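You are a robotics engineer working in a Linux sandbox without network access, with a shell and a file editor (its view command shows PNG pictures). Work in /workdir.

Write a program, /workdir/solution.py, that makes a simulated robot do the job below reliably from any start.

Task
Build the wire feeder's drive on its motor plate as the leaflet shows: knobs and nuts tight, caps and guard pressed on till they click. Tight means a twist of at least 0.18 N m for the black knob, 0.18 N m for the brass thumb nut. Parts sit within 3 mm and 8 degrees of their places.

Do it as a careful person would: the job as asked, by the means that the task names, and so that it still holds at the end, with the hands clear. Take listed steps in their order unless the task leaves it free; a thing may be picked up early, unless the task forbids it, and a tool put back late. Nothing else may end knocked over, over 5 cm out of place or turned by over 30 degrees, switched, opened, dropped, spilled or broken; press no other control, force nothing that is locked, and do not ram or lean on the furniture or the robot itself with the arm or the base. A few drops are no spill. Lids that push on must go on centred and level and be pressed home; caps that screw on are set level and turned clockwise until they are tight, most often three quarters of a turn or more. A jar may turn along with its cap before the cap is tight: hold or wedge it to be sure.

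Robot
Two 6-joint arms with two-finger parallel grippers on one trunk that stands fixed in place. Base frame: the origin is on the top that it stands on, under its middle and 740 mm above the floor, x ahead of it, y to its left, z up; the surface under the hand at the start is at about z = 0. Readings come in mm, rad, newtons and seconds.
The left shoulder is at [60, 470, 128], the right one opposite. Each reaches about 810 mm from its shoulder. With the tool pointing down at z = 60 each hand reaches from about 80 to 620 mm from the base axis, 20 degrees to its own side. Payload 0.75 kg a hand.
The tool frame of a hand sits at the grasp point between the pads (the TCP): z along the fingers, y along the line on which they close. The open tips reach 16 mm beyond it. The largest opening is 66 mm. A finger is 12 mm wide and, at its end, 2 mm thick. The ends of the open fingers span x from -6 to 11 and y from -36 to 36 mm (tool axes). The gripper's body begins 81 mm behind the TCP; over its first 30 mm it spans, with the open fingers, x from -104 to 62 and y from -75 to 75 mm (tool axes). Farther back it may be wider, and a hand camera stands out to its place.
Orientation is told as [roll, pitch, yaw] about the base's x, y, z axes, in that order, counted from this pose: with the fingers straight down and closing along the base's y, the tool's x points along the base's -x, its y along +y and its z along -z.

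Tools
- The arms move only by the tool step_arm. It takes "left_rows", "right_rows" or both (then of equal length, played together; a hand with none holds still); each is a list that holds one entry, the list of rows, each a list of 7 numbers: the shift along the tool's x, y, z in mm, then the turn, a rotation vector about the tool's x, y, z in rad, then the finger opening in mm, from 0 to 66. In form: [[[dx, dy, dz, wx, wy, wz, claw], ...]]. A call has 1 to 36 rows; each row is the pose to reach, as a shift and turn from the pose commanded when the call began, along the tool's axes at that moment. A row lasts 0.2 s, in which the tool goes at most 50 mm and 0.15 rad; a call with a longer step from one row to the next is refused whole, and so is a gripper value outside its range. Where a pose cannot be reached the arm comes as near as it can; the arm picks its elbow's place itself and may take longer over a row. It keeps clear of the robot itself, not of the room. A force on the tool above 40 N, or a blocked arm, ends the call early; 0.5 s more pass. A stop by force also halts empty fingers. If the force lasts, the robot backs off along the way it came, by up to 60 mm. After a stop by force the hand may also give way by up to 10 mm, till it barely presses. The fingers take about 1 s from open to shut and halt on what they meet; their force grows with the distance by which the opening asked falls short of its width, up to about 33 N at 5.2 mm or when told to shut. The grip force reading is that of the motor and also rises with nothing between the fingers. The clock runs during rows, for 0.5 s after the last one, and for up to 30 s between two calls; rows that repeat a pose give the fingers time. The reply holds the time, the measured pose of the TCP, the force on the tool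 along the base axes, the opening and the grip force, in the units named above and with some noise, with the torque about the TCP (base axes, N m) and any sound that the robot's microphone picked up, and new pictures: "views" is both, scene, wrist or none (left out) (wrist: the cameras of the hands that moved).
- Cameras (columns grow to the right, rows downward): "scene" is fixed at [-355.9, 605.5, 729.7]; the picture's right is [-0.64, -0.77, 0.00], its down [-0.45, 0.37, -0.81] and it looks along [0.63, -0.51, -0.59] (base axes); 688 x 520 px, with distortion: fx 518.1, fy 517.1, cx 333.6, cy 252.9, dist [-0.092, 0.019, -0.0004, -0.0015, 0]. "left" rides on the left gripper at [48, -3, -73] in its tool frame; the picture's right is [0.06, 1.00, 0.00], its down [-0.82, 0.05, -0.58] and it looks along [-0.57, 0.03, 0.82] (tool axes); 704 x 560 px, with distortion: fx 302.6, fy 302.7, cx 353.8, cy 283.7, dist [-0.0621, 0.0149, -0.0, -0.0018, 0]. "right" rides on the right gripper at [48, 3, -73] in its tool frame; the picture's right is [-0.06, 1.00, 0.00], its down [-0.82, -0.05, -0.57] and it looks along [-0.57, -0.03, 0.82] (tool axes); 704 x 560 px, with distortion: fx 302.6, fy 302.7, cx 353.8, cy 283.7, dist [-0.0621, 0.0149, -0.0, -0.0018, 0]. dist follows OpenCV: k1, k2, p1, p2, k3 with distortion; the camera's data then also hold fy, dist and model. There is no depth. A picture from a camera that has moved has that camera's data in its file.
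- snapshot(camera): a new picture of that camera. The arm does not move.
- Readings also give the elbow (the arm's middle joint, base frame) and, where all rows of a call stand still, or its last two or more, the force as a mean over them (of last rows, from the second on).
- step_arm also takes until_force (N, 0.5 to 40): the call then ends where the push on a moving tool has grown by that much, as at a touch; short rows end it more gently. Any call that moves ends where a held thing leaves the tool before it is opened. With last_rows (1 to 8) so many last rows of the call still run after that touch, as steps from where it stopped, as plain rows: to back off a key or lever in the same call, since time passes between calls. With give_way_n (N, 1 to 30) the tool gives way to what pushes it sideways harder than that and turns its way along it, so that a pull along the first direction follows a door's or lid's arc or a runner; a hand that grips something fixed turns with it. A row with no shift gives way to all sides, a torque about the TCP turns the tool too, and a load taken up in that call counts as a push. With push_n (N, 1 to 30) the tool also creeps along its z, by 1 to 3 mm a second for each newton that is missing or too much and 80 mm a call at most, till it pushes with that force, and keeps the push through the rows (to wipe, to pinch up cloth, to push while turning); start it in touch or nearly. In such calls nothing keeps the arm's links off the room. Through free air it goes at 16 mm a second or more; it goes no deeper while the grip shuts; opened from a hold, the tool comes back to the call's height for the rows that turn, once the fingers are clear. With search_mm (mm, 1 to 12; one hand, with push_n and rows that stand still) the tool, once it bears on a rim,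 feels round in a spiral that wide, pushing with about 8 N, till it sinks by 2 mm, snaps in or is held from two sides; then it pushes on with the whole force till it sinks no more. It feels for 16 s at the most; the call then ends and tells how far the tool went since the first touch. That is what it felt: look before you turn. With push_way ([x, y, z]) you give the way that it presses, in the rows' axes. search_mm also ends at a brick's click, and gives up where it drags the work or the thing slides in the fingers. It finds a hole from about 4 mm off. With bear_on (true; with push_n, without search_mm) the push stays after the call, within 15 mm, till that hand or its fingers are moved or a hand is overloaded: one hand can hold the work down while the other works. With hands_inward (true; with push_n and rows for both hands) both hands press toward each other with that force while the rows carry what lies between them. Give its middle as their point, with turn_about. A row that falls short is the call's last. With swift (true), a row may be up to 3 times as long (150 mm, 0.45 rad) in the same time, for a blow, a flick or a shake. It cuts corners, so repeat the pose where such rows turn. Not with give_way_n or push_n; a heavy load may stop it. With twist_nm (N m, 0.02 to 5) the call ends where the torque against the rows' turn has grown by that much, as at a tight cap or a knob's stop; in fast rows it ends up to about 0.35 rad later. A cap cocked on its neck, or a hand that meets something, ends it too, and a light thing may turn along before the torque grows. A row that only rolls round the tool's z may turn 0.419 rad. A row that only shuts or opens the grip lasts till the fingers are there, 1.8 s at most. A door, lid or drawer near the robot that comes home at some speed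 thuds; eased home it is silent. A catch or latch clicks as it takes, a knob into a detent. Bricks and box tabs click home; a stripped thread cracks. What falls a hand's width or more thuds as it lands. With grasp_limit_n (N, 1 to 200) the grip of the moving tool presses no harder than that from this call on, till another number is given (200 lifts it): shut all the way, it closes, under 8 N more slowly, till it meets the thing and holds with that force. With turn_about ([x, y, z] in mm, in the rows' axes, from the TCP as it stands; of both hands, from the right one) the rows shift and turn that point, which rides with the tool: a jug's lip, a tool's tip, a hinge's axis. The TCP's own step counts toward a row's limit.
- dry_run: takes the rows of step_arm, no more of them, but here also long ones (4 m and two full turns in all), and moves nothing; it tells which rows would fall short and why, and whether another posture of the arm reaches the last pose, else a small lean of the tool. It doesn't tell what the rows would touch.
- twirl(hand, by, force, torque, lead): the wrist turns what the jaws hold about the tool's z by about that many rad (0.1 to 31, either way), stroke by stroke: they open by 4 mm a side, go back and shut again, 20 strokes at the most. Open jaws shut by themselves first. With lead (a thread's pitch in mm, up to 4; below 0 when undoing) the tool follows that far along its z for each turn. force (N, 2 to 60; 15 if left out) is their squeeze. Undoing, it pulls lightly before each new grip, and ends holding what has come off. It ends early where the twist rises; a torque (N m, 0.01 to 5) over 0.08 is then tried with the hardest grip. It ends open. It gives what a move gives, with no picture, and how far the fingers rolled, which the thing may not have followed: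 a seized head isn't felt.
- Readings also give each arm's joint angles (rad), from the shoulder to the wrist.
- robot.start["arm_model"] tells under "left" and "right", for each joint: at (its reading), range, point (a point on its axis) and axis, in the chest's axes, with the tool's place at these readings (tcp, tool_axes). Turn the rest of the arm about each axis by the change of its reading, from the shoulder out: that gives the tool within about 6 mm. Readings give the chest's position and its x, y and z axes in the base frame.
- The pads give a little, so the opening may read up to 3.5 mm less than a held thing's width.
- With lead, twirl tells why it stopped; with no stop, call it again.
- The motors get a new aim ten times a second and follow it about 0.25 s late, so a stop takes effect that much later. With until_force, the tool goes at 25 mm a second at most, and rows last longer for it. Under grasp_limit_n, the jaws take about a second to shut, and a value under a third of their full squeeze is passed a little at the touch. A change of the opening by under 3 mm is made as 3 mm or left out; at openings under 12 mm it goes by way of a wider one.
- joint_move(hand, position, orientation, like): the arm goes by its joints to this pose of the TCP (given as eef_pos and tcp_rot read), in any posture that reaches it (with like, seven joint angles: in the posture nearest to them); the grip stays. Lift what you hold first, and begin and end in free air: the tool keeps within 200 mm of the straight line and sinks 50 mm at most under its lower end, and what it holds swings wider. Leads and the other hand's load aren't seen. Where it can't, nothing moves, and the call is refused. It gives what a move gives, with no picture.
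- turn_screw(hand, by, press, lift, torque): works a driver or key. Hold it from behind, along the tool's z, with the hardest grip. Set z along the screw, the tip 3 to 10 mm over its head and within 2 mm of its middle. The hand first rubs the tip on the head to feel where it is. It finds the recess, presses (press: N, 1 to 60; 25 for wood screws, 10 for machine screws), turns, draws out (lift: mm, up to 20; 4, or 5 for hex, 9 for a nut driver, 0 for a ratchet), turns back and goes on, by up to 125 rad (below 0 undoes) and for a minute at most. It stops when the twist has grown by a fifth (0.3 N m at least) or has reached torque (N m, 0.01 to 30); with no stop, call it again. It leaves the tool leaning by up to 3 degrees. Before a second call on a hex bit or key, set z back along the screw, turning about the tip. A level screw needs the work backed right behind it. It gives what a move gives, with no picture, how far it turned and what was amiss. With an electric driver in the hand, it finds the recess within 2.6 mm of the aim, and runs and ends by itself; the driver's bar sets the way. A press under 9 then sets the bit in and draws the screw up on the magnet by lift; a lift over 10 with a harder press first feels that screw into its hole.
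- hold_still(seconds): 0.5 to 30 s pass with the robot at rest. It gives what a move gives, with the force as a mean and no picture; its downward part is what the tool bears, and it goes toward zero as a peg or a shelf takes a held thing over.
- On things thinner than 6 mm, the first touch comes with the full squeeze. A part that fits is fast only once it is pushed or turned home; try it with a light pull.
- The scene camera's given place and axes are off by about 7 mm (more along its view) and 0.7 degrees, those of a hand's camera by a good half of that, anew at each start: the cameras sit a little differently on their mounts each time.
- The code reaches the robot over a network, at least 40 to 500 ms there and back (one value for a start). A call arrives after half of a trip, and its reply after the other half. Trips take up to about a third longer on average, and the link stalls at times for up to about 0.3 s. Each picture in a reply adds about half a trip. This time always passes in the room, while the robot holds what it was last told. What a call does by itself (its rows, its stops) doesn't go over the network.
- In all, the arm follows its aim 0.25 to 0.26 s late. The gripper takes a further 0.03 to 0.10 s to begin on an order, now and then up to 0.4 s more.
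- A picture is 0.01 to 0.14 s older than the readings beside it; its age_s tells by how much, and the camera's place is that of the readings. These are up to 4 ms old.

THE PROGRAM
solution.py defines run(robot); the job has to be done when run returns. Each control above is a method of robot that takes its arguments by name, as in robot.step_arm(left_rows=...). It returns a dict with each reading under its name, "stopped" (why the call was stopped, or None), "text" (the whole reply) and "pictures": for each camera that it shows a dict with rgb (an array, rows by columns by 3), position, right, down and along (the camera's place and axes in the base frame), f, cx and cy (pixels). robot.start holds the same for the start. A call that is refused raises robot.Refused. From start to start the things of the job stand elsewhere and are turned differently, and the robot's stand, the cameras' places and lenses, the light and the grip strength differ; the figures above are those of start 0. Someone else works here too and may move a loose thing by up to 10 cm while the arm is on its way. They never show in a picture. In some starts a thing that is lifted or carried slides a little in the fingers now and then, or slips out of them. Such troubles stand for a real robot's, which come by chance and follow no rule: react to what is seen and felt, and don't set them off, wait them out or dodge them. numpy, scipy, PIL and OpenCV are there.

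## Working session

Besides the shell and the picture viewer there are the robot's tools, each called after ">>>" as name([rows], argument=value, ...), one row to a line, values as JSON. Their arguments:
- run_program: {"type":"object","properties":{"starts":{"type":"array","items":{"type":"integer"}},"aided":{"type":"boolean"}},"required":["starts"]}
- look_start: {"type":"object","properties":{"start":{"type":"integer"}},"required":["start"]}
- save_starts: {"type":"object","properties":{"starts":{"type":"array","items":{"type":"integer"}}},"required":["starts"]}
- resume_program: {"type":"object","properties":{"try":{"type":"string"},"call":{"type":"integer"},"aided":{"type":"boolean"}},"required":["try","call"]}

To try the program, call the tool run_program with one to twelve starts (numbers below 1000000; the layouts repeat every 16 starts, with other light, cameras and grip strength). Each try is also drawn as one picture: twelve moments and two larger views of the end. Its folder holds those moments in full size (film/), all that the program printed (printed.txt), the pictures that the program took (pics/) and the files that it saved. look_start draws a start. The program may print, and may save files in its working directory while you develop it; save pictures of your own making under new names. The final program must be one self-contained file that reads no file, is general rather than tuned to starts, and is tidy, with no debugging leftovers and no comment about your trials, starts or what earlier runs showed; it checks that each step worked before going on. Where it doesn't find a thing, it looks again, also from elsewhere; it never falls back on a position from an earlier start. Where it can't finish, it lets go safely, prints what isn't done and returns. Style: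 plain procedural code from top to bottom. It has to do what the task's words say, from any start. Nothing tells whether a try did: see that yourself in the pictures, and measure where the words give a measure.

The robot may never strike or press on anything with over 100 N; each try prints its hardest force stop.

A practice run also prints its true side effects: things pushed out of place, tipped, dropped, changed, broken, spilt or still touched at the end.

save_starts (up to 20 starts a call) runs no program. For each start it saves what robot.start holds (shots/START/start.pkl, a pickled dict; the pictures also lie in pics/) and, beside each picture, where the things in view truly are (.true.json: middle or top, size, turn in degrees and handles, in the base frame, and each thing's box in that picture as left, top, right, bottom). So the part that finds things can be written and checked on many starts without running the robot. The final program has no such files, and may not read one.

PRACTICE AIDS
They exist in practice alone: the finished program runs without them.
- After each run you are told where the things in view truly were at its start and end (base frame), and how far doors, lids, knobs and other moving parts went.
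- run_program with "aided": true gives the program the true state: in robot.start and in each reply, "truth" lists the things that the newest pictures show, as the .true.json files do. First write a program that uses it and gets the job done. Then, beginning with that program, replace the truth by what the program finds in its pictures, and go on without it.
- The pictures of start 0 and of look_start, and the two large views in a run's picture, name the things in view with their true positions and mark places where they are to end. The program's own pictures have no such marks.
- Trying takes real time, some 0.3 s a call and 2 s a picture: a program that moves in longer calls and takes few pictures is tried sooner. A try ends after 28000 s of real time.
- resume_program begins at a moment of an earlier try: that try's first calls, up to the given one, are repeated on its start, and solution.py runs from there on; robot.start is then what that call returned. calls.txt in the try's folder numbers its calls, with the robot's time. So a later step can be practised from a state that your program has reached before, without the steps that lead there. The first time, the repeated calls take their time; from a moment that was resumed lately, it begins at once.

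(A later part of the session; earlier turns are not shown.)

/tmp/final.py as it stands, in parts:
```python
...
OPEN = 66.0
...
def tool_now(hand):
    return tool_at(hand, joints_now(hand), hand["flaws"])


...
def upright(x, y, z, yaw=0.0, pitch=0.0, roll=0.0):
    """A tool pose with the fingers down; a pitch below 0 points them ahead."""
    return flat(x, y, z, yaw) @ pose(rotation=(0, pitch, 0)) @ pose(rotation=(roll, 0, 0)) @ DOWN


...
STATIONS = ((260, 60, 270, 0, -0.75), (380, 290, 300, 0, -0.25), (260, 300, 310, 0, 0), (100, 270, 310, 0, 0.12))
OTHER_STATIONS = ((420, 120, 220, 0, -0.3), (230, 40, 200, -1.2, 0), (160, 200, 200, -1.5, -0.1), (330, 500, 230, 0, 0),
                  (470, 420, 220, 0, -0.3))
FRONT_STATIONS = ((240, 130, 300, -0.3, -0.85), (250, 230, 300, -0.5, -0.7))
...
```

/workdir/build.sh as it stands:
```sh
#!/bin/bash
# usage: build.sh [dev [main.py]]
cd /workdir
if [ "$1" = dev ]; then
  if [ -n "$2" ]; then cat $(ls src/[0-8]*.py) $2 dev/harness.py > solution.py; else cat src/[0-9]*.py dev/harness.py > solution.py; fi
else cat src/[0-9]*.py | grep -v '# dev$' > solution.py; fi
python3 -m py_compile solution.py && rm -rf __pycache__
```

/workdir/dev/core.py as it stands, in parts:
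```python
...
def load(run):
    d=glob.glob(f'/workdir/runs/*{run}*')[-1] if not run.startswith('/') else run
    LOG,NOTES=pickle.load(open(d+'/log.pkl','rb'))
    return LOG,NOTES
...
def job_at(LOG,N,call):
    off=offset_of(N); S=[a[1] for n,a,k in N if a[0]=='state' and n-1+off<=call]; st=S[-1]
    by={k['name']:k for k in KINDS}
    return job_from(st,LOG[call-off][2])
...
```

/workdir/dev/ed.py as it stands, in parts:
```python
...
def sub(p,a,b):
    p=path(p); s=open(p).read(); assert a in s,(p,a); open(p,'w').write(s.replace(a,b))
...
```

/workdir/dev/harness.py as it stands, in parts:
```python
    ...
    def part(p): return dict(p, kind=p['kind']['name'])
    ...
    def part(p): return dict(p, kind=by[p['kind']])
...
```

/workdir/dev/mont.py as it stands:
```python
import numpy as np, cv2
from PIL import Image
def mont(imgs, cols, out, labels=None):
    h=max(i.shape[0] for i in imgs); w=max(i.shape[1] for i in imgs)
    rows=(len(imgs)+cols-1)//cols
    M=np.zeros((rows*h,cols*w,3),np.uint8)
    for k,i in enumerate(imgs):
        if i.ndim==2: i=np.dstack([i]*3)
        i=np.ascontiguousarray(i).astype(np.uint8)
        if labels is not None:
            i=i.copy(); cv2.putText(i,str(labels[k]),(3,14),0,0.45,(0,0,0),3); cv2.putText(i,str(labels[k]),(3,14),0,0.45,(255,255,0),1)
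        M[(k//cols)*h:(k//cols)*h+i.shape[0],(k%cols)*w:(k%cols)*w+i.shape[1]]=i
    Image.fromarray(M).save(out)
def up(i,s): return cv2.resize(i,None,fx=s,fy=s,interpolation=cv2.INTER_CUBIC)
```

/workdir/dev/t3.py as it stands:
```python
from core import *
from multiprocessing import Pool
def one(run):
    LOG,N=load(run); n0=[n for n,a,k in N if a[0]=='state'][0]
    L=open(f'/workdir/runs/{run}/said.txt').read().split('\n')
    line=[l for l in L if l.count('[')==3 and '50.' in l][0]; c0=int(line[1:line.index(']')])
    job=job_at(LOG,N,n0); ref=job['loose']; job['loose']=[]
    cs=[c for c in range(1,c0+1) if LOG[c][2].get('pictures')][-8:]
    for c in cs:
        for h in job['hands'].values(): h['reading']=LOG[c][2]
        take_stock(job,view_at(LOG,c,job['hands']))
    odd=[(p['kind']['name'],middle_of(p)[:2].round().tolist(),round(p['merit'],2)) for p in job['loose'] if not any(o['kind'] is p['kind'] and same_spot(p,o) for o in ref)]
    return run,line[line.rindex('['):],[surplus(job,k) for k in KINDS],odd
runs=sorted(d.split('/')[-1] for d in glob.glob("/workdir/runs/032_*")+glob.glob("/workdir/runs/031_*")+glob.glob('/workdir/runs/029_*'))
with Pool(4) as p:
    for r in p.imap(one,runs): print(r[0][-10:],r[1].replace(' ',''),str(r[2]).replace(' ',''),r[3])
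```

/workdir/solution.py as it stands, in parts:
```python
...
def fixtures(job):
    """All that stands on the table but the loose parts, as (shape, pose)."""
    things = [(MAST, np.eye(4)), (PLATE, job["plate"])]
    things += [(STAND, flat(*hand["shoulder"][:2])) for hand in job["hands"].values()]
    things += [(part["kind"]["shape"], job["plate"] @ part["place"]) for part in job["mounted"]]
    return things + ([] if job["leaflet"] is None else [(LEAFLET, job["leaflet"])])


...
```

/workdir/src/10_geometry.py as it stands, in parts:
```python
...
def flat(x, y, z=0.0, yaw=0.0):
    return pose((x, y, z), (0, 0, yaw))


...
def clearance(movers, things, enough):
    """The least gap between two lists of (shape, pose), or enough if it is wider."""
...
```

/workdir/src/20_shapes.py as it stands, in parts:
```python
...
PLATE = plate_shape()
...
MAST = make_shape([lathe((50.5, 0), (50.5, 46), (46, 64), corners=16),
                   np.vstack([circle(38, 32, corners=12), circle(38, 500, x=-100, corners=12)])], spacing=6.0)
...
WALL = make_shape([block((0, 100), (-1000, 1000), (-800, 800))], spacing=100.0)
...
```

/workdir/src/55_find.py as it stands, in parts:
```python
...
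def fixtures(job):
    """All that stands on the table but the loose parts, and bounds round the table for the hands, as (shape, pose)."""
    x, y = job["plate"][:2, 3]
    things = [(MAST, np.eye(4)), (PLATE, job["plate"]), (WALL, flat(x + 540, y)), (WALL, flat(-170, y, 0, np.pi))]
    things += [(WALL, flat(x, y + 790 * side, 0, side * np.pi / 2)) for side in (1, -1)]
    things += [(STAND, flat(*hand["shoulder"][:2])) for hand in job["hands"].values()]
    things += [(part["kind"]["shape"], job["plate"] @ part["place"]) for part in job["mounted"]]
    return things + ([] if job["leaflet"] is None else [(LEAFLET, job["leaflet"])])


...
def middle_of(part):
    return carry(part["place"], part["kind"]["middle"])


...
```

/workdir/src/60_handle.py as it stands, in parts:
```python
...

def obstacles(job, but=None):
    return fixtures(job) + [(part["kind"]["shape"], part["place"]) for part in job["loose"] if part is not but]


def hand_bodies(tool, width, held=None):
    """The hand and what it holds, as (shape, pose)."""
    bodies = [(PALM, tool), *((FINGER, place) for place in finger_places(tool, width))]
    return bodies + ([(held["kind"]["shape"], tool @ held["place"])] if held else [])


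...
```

```bash
cd /workdir/dev && cat core.py && (time timeout 560 python3 t3.py) 2>&1 | tail -50
```

```text
import glob, pickle, sys, time, json, types
def note(*a, **k): pass
def _plain(job): return None
def say(*a): print(*[np.round(x, 2) if isinstance(x, (float, np.ndarray, np.floating)) else x for x in a])
for _f in sorted(glob.glob('/workdir/src/[0-9]*.py')):
    exec(compile(open(_f).read(), _f, 'exec'))
from mont import mont, up
np.set_printoptions(suppress=True, precision=2, linewidth=170, legacy="1.25")
DEG=np.array([1,1,1,57.3,57.3,57.3])
def draw(view, items, box=None, s=3, blockers=(), pad=12):
    """items: list of (shape, place)"""
    E=[seen_edges(view,sh,pl,blockers) for sh,pl in items]
    U=[pixels(view,carry(pl,e[0])) for (sh,pl),e in zip(items,E)]
    if box is None:
        a=np.vstack(U) if U else []; box=np.r_[a.min(0)-pad,a.max(0)+pad].astype(int) if len(a) else (0,0,704,560)
    x0,y0,x1,y1=max(box[0],0),max(box[1],0),box[2],box[3]
    if s>50: s=s/max(x1-x0,y1-y0)
    im=up(np.ascontiguousarray(np.clip(view['rgb'][y0:y1,x0:x1]*view.get('gain',1),0,255).astype(np.uint8)),s)
    for u,e in zip(U,E):
        for (x,y),w in zip(u,e[2]):
            cv2.circle(im,(int(round((x-x0+0.5)*s-0.5)),int(round((y-y0+0.5)*s-0.5))),1 if s>2.5 else 0,(255,0,255) if w>0.9 else (0,255,255),-1)
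    return im
def load(run):
    d=glob.glob(f'/workdir/runs/*{run}*')[-1] if not run.startswith('/') else run
    LOG,NOTES=pickle.load(open(d+'/log.pkl','rb'))
    return LOG,NOTES
def full(r):
    r=dict(r)
    if r.get('pictures'): r['pictures']={h:{k:(cv2.imdecode(v,1) if k=='rgb' else v) for k,v in p.items()} for h,p in r['pictures'].items()}
    return r
def hands_of(LOG,flaws=None):
    rb=types.SimpleNamespace(start=full(LOG[0][2])); H={h:new_hand(rb,h,{}) for h in ('left','right')}
    for h in flaws or (): H[h]['flaws']=flaws[h]
    return H
def view_at(LOG,i,H):
    r=full(LOG[i][2]); h=[k for k in r['pictures'] if k!='scene'][0]; H[h]['reading']=r
    return view_of(H[h],r['pictures'][h])
def offset_of(N): return ([a[1] for n,a,k in N if a[0]=='offset'] or [0])[0]
def pic(LOG,N,call):
    r=full(LOG[call-offset_of(N)][2]); p=list(r['pictures'].values())[0]['rgb']
    return np.clip(p*(165/max(np.percentile(p[:230],70),10)),0,255).astype(np.uint8)
def job_at(LOG,N,call):
    off=offset_of(N); S=[a[1] for n,a,k in N if a[0]=='state' and n-1+off<=call]; st=S[-1]
    by={k['name']:k for k in KINDS}
    return job_from(st,LOG[call-off][2])
def job_from(st,reading):
    by={k['name']:k for k in KINDS}; H={}
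    for n,h in st['hands'].items():
        side=1 if n=='left' else -1
        H[n]=dict(h,name=n,side=side,reading=reading,backed=np.zeros(6),heard='',last_seen={},shoulder=np.array([60.0,470.0*side,128.0]),held=None)
    part=lambda p: dict(p,kind=by[p['kind']])
    return dict(hands=H,last_seen={},sightings=[], viewpoints=[], missed=[],plate=st['plate'],leaflet=st['leaflet'],loose=[part(p) for p in st['loose']],mounted=[part(p) for p in st['mounted']])
def jv(LOG,N,call):
    job=job_at(LOG,N,call); return job,view_at(LOG,call-offset_of(N),job['hands'])
numpy/_core/_methods.py:136: RuntimeWarning: invalid value encountered in divide
  ret = um.true_divide(
numpy/_core/fromnumeric.py:3860: RuntimeWarning: Mean of empty slice.
  return _methods._mean(a, axis=axis, dtype=dtype,
numpy/_core/_methods.py:136: RuntimeWarning: invalid value encountered in divide
  ret = um.true_divide(
numpy/_core/fromnumeric.py:3860: RuntimeWarning: Mean of empty slice.
  return _methods._mean(a, axis=axis, dtype=dtype,
numpy/_core/_methods.py:136: RuntimeWarning: invalid value encountered in divide
  ret = um.true_divide(
29_start32 [0,0,0,0,0,0,0,0,0,0,0,0] [0,-1,0,1,0,0,-1,-2,0,0,0,0] [('black middle guide', [458.0, -26.0], 0.68)]
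29_start33 [0,0,0,0,0,0,0,0,0,0,0,0] [0,0,0,0,0,0,0,0,0,-1,0,0] []
29_start35 [0,0,0,0,0,0,0,0,0,0,0,0] [0,0,0,0,0,0,0,0,0,0,0,0] []
29_start36 [0,0,0,0,0,0,0,0,0,0,0,0] [-1,0,0,0,0,-2,-1,0,0,0,0,0] []
29_start38 [0,0,0,0,0,0,0,0,0,0,0,0] [-1,0,-1,0,-1,0,0,-1,0,0,0,0] []
29_start39 [0,1,0,0,0,-1,0,0,0,0,0,0] [-1,0,0,0,0,0,0,-1,0,-1,-1,0] []
29_start41 [0,0,0,1,0,0,0,0,0,0,0,0] [0,0,0,-1,0,0,-1,0,0,0,0,-1] []
29_start42 [0,0,0,0,0,0,0,0,0,0,0,0] [0,0,0,0,0,-2,0,-1,0,0,0,0] []
29_start43 [0,0,0,0,0,0,0,0,0,0,0,0] [0,0,-1,0,0,0,0,-1,0,0,-1,0] []
29_start44 [0,0,0,0,0,0,0,0,0,0,0,0] [0,0,0,0,0,0,0,0,0,0,0,0] []
29_start45 [0,0,0,0,0,0,0,0,0,0,0,0] [0,0,0,0,-1,0,0,-1,0,0,0,0] []
29_start46 [0,1,0,0,0,0,0,0,-1,0,0,0] [0,1,-1,-1,0,0,0,-1,-1,0,-1,0] [('brass pinion', [320.0, -27.0], 0.58)]
31_start47 [0,0,0,0,0,0,0,0,0,-1,0,0] [0,0,0,0,0,0,0,0,0,0,0,0] [('silver pressure roll', [174.0, -462.0], 0.63)]
31_start48 [0,0,0,0,0,-1,2,0,1,-1,0,0] [0,-1,0,1,0,0,0,-2,0,-1,0,0] [('black knob', [163.0, 239.0], 0.83), ('black middle guide', [456.0, -24.0], 0.67)]
31_start49 [0,0,0,0,0,0,0,0,0,-1,0,0] [0,0,0,0,0,0,0,0,0,-1,0,0] []
31_start50 [0,0,0,0,0,0,0,0,0,0,0,0] [-1,0,0,0,0,0,-1,0,0,0,-1,-1] []
31_start52 [0,0,0,0,0,-1,0,0,1,0,0,0] [-1,0,0,-1,0,-1,-1,0,0,0,0,0] []
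31_start53 [0,0,0,0,0,0,0,0,0,0,0,0] [-1,0,0,0,0,-1,0,-1,-1,0,0,0] [('black knob', [347.0, -478.0], 0.4)]
31_start55 [0,0,0,0,0,0,0,0,0,0,0,0] [-1,0,0,1,0,0,-1,-1,0,-1,-1,0] [('black middle guide', [169.0, 161.0], 0.63)]
31_start56 [0,0,0,0,0,0,0,0,0,0,0,0] [0,0,-1,-1,-1,0,0,0,0,0,0,-1] []
31_start58 [0,0,0,0,0,0,0,0,0,0,0,0] [0,0,0,0,0,-2,0,-1,0,0,0,0] []
31_start60 [0,0,0,0,0,0,0,0,0,0,0,0] [0,0,0,0,0,0,0,0,0,0,0,0] []
31_start61 [0,0,0,1,0,0,0,0,0,0,1,0] [0,0,0,0,-1,0,0,-1,0,0,0,0] [('red cap', [-0.0, 251.0], 1.08)]
31_start62 [0,0,0,0,0,0,0,0,-1,0,0,0] [0,-1,-1,-1,0,0,0,-1,0,0,-1,0] [('brass thumb nut', [381.0, 215.0], 0.67)]
32_start64 [0,0,0,0,0,0,0,0,0,0,0,0] [0,-1,0,1,0,0,-1,-2,0,0,0,0] [('black middle guide', [457.0, -26.0], 0.65)]
32_start65 [0,0,0,3,0,0,0,0,0,0,0,0] [0,0,0,1,0,0,0,0,0,-1,0,0] [('black middle guide', [363.0, 60.0], 0.43)]
32_start67 [0,0,0,0,0,0,0,0,0,0,0,0] [0,0,0,0,0,0,0,0,0,0,0,0] []
32_start68 [0,0,0,0,0,-1,0,-1,1,0,0,0] [-1,0,0,0,0,-2,-1,0,0,0,0,0] [('silver pressure roll', [440.0, -402.0], 0.6)]
32_start70 [0,0,0,0,0,0,0,0,0,0,0,0] [-1,0,-1,0,-1,0,0,-1,0,0,0,0] []
32_start71 [0,0,0,0,0,0,0,0,0,0,0,0] [-1,0,0,0,0,0,0,-1,0,-1,-1,0] []
32_start73 [0,0,0,1,0,0,0,0,0,0,0,0] [0,0,0,-1,0,0,-1,0,0,0,0,0] []
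32_start74 [0,0,0,0,0,0,0,0,0,0,0,0] [0,0,0,0,0,-2,0,-1,0,0,0,0] []
32_start75 [0,0,0,0,0,0,0,0,0,0,0,0] [0,0,-1,0,0,0,0,-1,0,0,-1,0] []
32_start77 [0,0,0,0,1,0,0,0,0,0,0,0] [0,0,0,0,-1,0,0,-1,0,0,0,0] []
32_start78 [0,0,0,1,0,0,0,0,0,0,0,0] [0,0,-1,-1,0,0,0,-1,0,0,-1,0] []
32_start79 [0,0,0,0,0,0,0,0,0,-1,0,0] [0,0,0,0,0,0,0,0,0,-1,0,0] []

real	2m54.201s
user	5m14.294s
sys	0m6.671s
```

```bash
cd /workdir/dev && cat ed.py && cat > e1.py <<'EOF'
from ed import *
sub('55','''    """All that stands on the table but the loose parts, and bounds round the table for the hands, as (shape, pose)."""
    x, y = job["plate"][:2, 3]
    things = [(MAST, np.eye(4)), (PLATE, job["plate"]), (WALL, flat(x + 540, y)), (WALL, flat(-170, y, 0, np.pi))]
    things += [(WALL, flat(x, y + 790 * side, 0, side * np.pi / 2)) for side in (1, -1)]
''','''    """All that stands on the table but the loose parts, as (shape, pose)."""
    things = [(MAST, np.eye(4)), (PLATE, job["plate"])]
''')
sub('60','''def obstacles(job, but=None):
    return fixtures(job) + [(part["kind"]["shape"], part["place"]) for part in job["loose"] if part is not but]
''','''def obstacles(job, but=None):
    """All that the hands have to keep off, with bounds round the table, as (shape, pose)."""
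    x, y = job["plate"][:2, 3]
    bounds = flat(x + 540, y), flat(x, y + 790, 0, np.pi / 2), flat(-170, y, 0, np.pi), flat(x, y - 790, 0, -np.pi / 2)
    return (fixtures(job) + [(WALL, place) for place in bounds]
            + [(part["kind"]["shape"], part["place"]) for part in job["loose"] if part is not but])
''')
EOF
python3 e1.py && grep -n "obstacles(" ../src/*.py | head -40; sed -n '/def hidden_pixels/,/^$/p' ../src/*.py
```

```text
import glob
def path(p): return glob.glob('/workdir/src/'+p+'*')[0]
def sub(p,a,b):
    p=path(p); s=open(p).read(); assert a in s,(p,a); open(p,'w').write(s.replace(a,b))
def cut(p,start,end,new):
    p=path(p); s=open(p).read(); a=s.index(start); b=s.index(end,a) if end else len(s); open(p,'w').write(s[:a]+new+s[b:])
../src/60_handle.py:5:def obstacles(job, but=None):
../src/60_handle.py:25:    here, things = tool_now(hand), obstacles(job)
../src/62_stock.py:18:    things, options = obstacles(job), []
../src/65_pick.py:13:    rating = rate(hand, tool, part["kind"]["width"] + 10, obstacles(job, but=part), 7.0)
../src/65_pick.py:131:    hand["claw"] = opening = widest_opening(kind["width"], place @ grasp, obstacles(job, but=part))
../src/65_pick.py:145:        if clearance(hand_bodies(place @ grasp, opening), obstacles(job, but=part), 1) < -2:
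../src/70_seat.py:128:    set_claw(hand, widest_opening(width, tool, obstacles(job)))
../src/75_plan.py:42:    for shape, place in obstacles(job):
../src/75_plan.py:54:    held, things = hand["held"], obstacles(job)
../src/75_plan.py:104:        if (clearance(hand_bodies(tool, held["width"] + 10, held), obstacles(job), 3.0) < 2 or joint_room(hand, tool) < 0
../src/78_stray.py:137:        sunk = -min(lowest(body) + 1.5, clearance(body, obstacles(job), 0.0) + 3, 0)
../src/78_stray.py:221:    things, best = obstacles(job) + [body], (-np.inf, None)
../src/78_stray.py:243:    hand["claw"] = opening = widest_opening(pinch["width"], tool, obstacles(job))
def hidden_pixels(view, blockers, depth=3000.0, step=4):
    """A mask of the pixels that these blockers cover, as far as they are nearer than that depth."""
    height, width = view["rgb"].shape[:2]
    grid = np.stack(np.meshgrid(np.arange(step / 2, width, step), np.arange(step / 2, height, step)), -1)
    mask = blocked(depth * rays(view, grid), blockers).reshape(grid.shape[:2]).astype(np.uint8)
    return cv2.resize(255 * mask, (width, height)) > 60
```

```bash
cd /workdir/dev && cat > t10.py <<'EOF'
from core import *
for run in sorted(d.split('/')[-1] for d in glob.glob("/workdir/runs/035_*")+glob.glob("/workdir/runs/036_*")):
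    LOG,N=load(run); n0=[n for n,a,k in N if a[0]=='state'][0]
    job=job_at(LOG,N,n0)
    walls=[t for t in obstacles(job) if t[0] is WALL]
    g=[]
    for hand in job['hands'].values():
        for x,y,z,yaw,pitch in (*STATIONS,*OTHER_STATIONS,*FRONT_STATIONS,(330,450,200,0,0)):
            g.append(clearance(hand_bodies(upright(x,y*hand['side'],z,yaw*hand['side'],pitch),OPEN),walls,400))
    # all poses visited
    m=400;where=None
    for c,(a,k,r) in enumerate(LOG):
        if c<n0 or not isinstance(r,dict) or 'left_eef_pos' not in r: continue
        for hand in job['hands'].values():
            hand['reading']=r
            gg=clearance(hand_bodies(tool_now(hand),OPEN),walls,m)
            if gg<m: m,where=gg,(c,tool_now(hand)[:3,3].round())
    P=np.array([middle_of(p) for p in job['loose']])
    print(run[-12:],job['plate'][:2,3].round(),round(min(g)),round(m),where,P.min(0)[:2].round(),P.max(0)[:2].round())
EOF
timeout 500 python3 t10.py
```

```text
035_start100 [267.  -2.] 212 117 (146, array([ 52., 160.,  51.])) [  55. -437.] [523. 377.]
035_start101 [ 267. -101.] 114 125 (514, array([ 107., -119.,   74.])) [  49. -553.] [588. 324.]
035_start102 [266. 100.] 115 7 (253, array([-87.,  95.,  92.])) [  50. -359.] [550. 424.]
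035_start103 [268.   1.] 212 189 (337, array([  98., -138.,   51.])) [  99. -379.] [507. 294.]
035_start104 [267. 101.] 114 100 (576, array([108., 173.,  51.])) [  99. -301.] [569. 375.]
035_start105 [266. -98.] 117 162 (388, array([325., 452., 200.])) [  38. -518.] [508. 347.]
035_start106 [270.  99.] 116 162 (155, array([ 326., -453.,  201.])) [  81. -367.] [493. 510.]
035_start107 [266.  98.] 117 163 (433, array([ 327., -451.,  203.])) [  95. -334.] [493. 521.]
035_start108 [219. -48.] 167 156 (526, array([ 61., 115.,  18.])) [  62. -448.] [442. 388.]
035_start109 [168. -52.] 163 85 (538, array([ -2., 250.,  38.])) [  -2. -517.] [449. 357.]
035_start110 [270.  96.] 119 166 (67, array([ 328., -453.,  196.])) [  97. -354.] [488. 487.]
035_start111 [ 215. -106.] 109 18 (566, array([  42., -161.,   49.])) [  73. -462.] [441. 283.]
036_start112 [271. 102.] 113 159 (238, array([ 328., -453.,  196.])) [ 153. -350.] [496. 465.]
036_start113 [219.  52.] 163 72 (520, array([ -15., -248.,   37.])) [ -14. -411.] [442. 442.]
036_start114 [ 264. -100.] 115 30 (707, array([  27., -137.,   91.])) [  71. -489.] [496. 285.]
036_start115 [211. -48.] 167 168 (523, array([  74., -147.,   74.])) [  76. -441.] [428. 357.]
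036_start124 [219. -47.] 168 155 (466, array([ 61., 114.,  22.])) [  61. -448.] [442. 390.]
036_start125 [169. -52.] 163 85 (569, array([ -2., 250.,  72.])) [  -1. -518.] [451. 356.]
036_start127 [ 215. -106.] 109 -22 (188, array([-26., 203.,  84.])) [  73. -462.] [439. 281.]
036_start133 [ 267. -101.] 114 133 (483, array([588., 189.,  27.])) [  49. -554.] [588. 324.]
036_start137 [266. -98.] 117 162 (188, array([45., 78., 29.])) [  38. -518.] [508. 350.]
036_start140 [218. -47.] 168 156 (480, array([ 61., 115.,  19.])) [  60. -448.] [440. 391.]
036_start141 [168. -52.] 163 84 (590, array([ -3., 250.,  21.])) [  -1. -517.] [450. 356.]
036_start143 [ 214. -106.] 109 -50 (905, array([-173.,  -63.,   81.])) [  72. -436.] [443. 278.]
```

```bash
cd /workdir && ./build.sh dev && cat src/[0-9]*.py | grep -v '# dev$' > /tmp/final.py; python3 /tmp/lint.py; (cd dev && sed -i 's/glob.glob("\/workdir\/runs\/032_\*")+glob.glob("\/workdir\/runs\/031_\*")+glob.glob(.\/workdir\/runs\/029_\*.)/glob.glob("\/workdir\/runs\/032_*")/' t3.py && timeout 400 python3 t3.py 2>&1 | tail -13)
```

```text
unused globals ['run']
double []
long []
2353
32_start64 [0,0,0,0,0,0,0,0,0,0,0,0] [0,0,0,0,0,0,0,0,0,0,0,0] []
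32_start65 [0,0,0,3,0,0,0,0,0,0,0,0] [0,0,0,2,0,0,0,0,0,0,0,0] [('black middle guide', [363.0, 60.0], 0.51), ('black middle guide', [551.0, 235.0], 0.5)]
32_start67 [0,0,0,0,0,0,0,0,0,0,0,0] [0,0,0,0,0,0,0,0,0,0,0,0] []
32_start68 [0,0,0,0,0,-1,0,-1,1,0,0,0] [0,0,0,0,0,-1,0,-1,1,0,0,0] [('silver pressure roll', [444.0, -404.0], 0.5), ('brass thumb nut', [500.0, -298.0], 0.43)]
32_start70 [0,0,0,0,0,0,0,0,0,0,0,0] [0,-1,0,0,0,0,0,0,1,0,0,0] [('brass thumb nut', [358.0, 201.0], 0.43)]
32_start71 [0,0,0,0,0,0,0,0,0,0,0,0] [0,0,0,0,0,0,0,0,0,0,0,0] []
32_start73 [0,0,0,1,0,0,0,0,0,0,0,0] [0,0,0,1,0,0,0,0,0,0,0,0] [('black middle guide', [374.0, -78.0], 0.44)]
32_start74 [0,0,0,0,0,0,0,0,0,0,0,0] [0,0,0,0,0,0,0,0,0,0,0,0] []
32_start75 [0,0,0,0,0,0,0,0,0,0,0,0] [0,0,0,0,0,0,0,0,0,0,0,0] []
32_start77 [0,0,0,0,1,0,0,0,0,0,0,0] [0,0,0,0,1,0,0,0,0,0,0,0] [('brass outlet guide', [531.0, 163.0], 0.43)]
32_start78 [0,0,0,1,0,0,0,0,0,0,0,0] [0,0,0,0,0,0,0,0,0,0,0,0] []
32_start79 [0,0,0,0,0,0,0,0,0,-1,0,0] [0,0,0,0,0,0,0,0,0,-1,0,0] []
```

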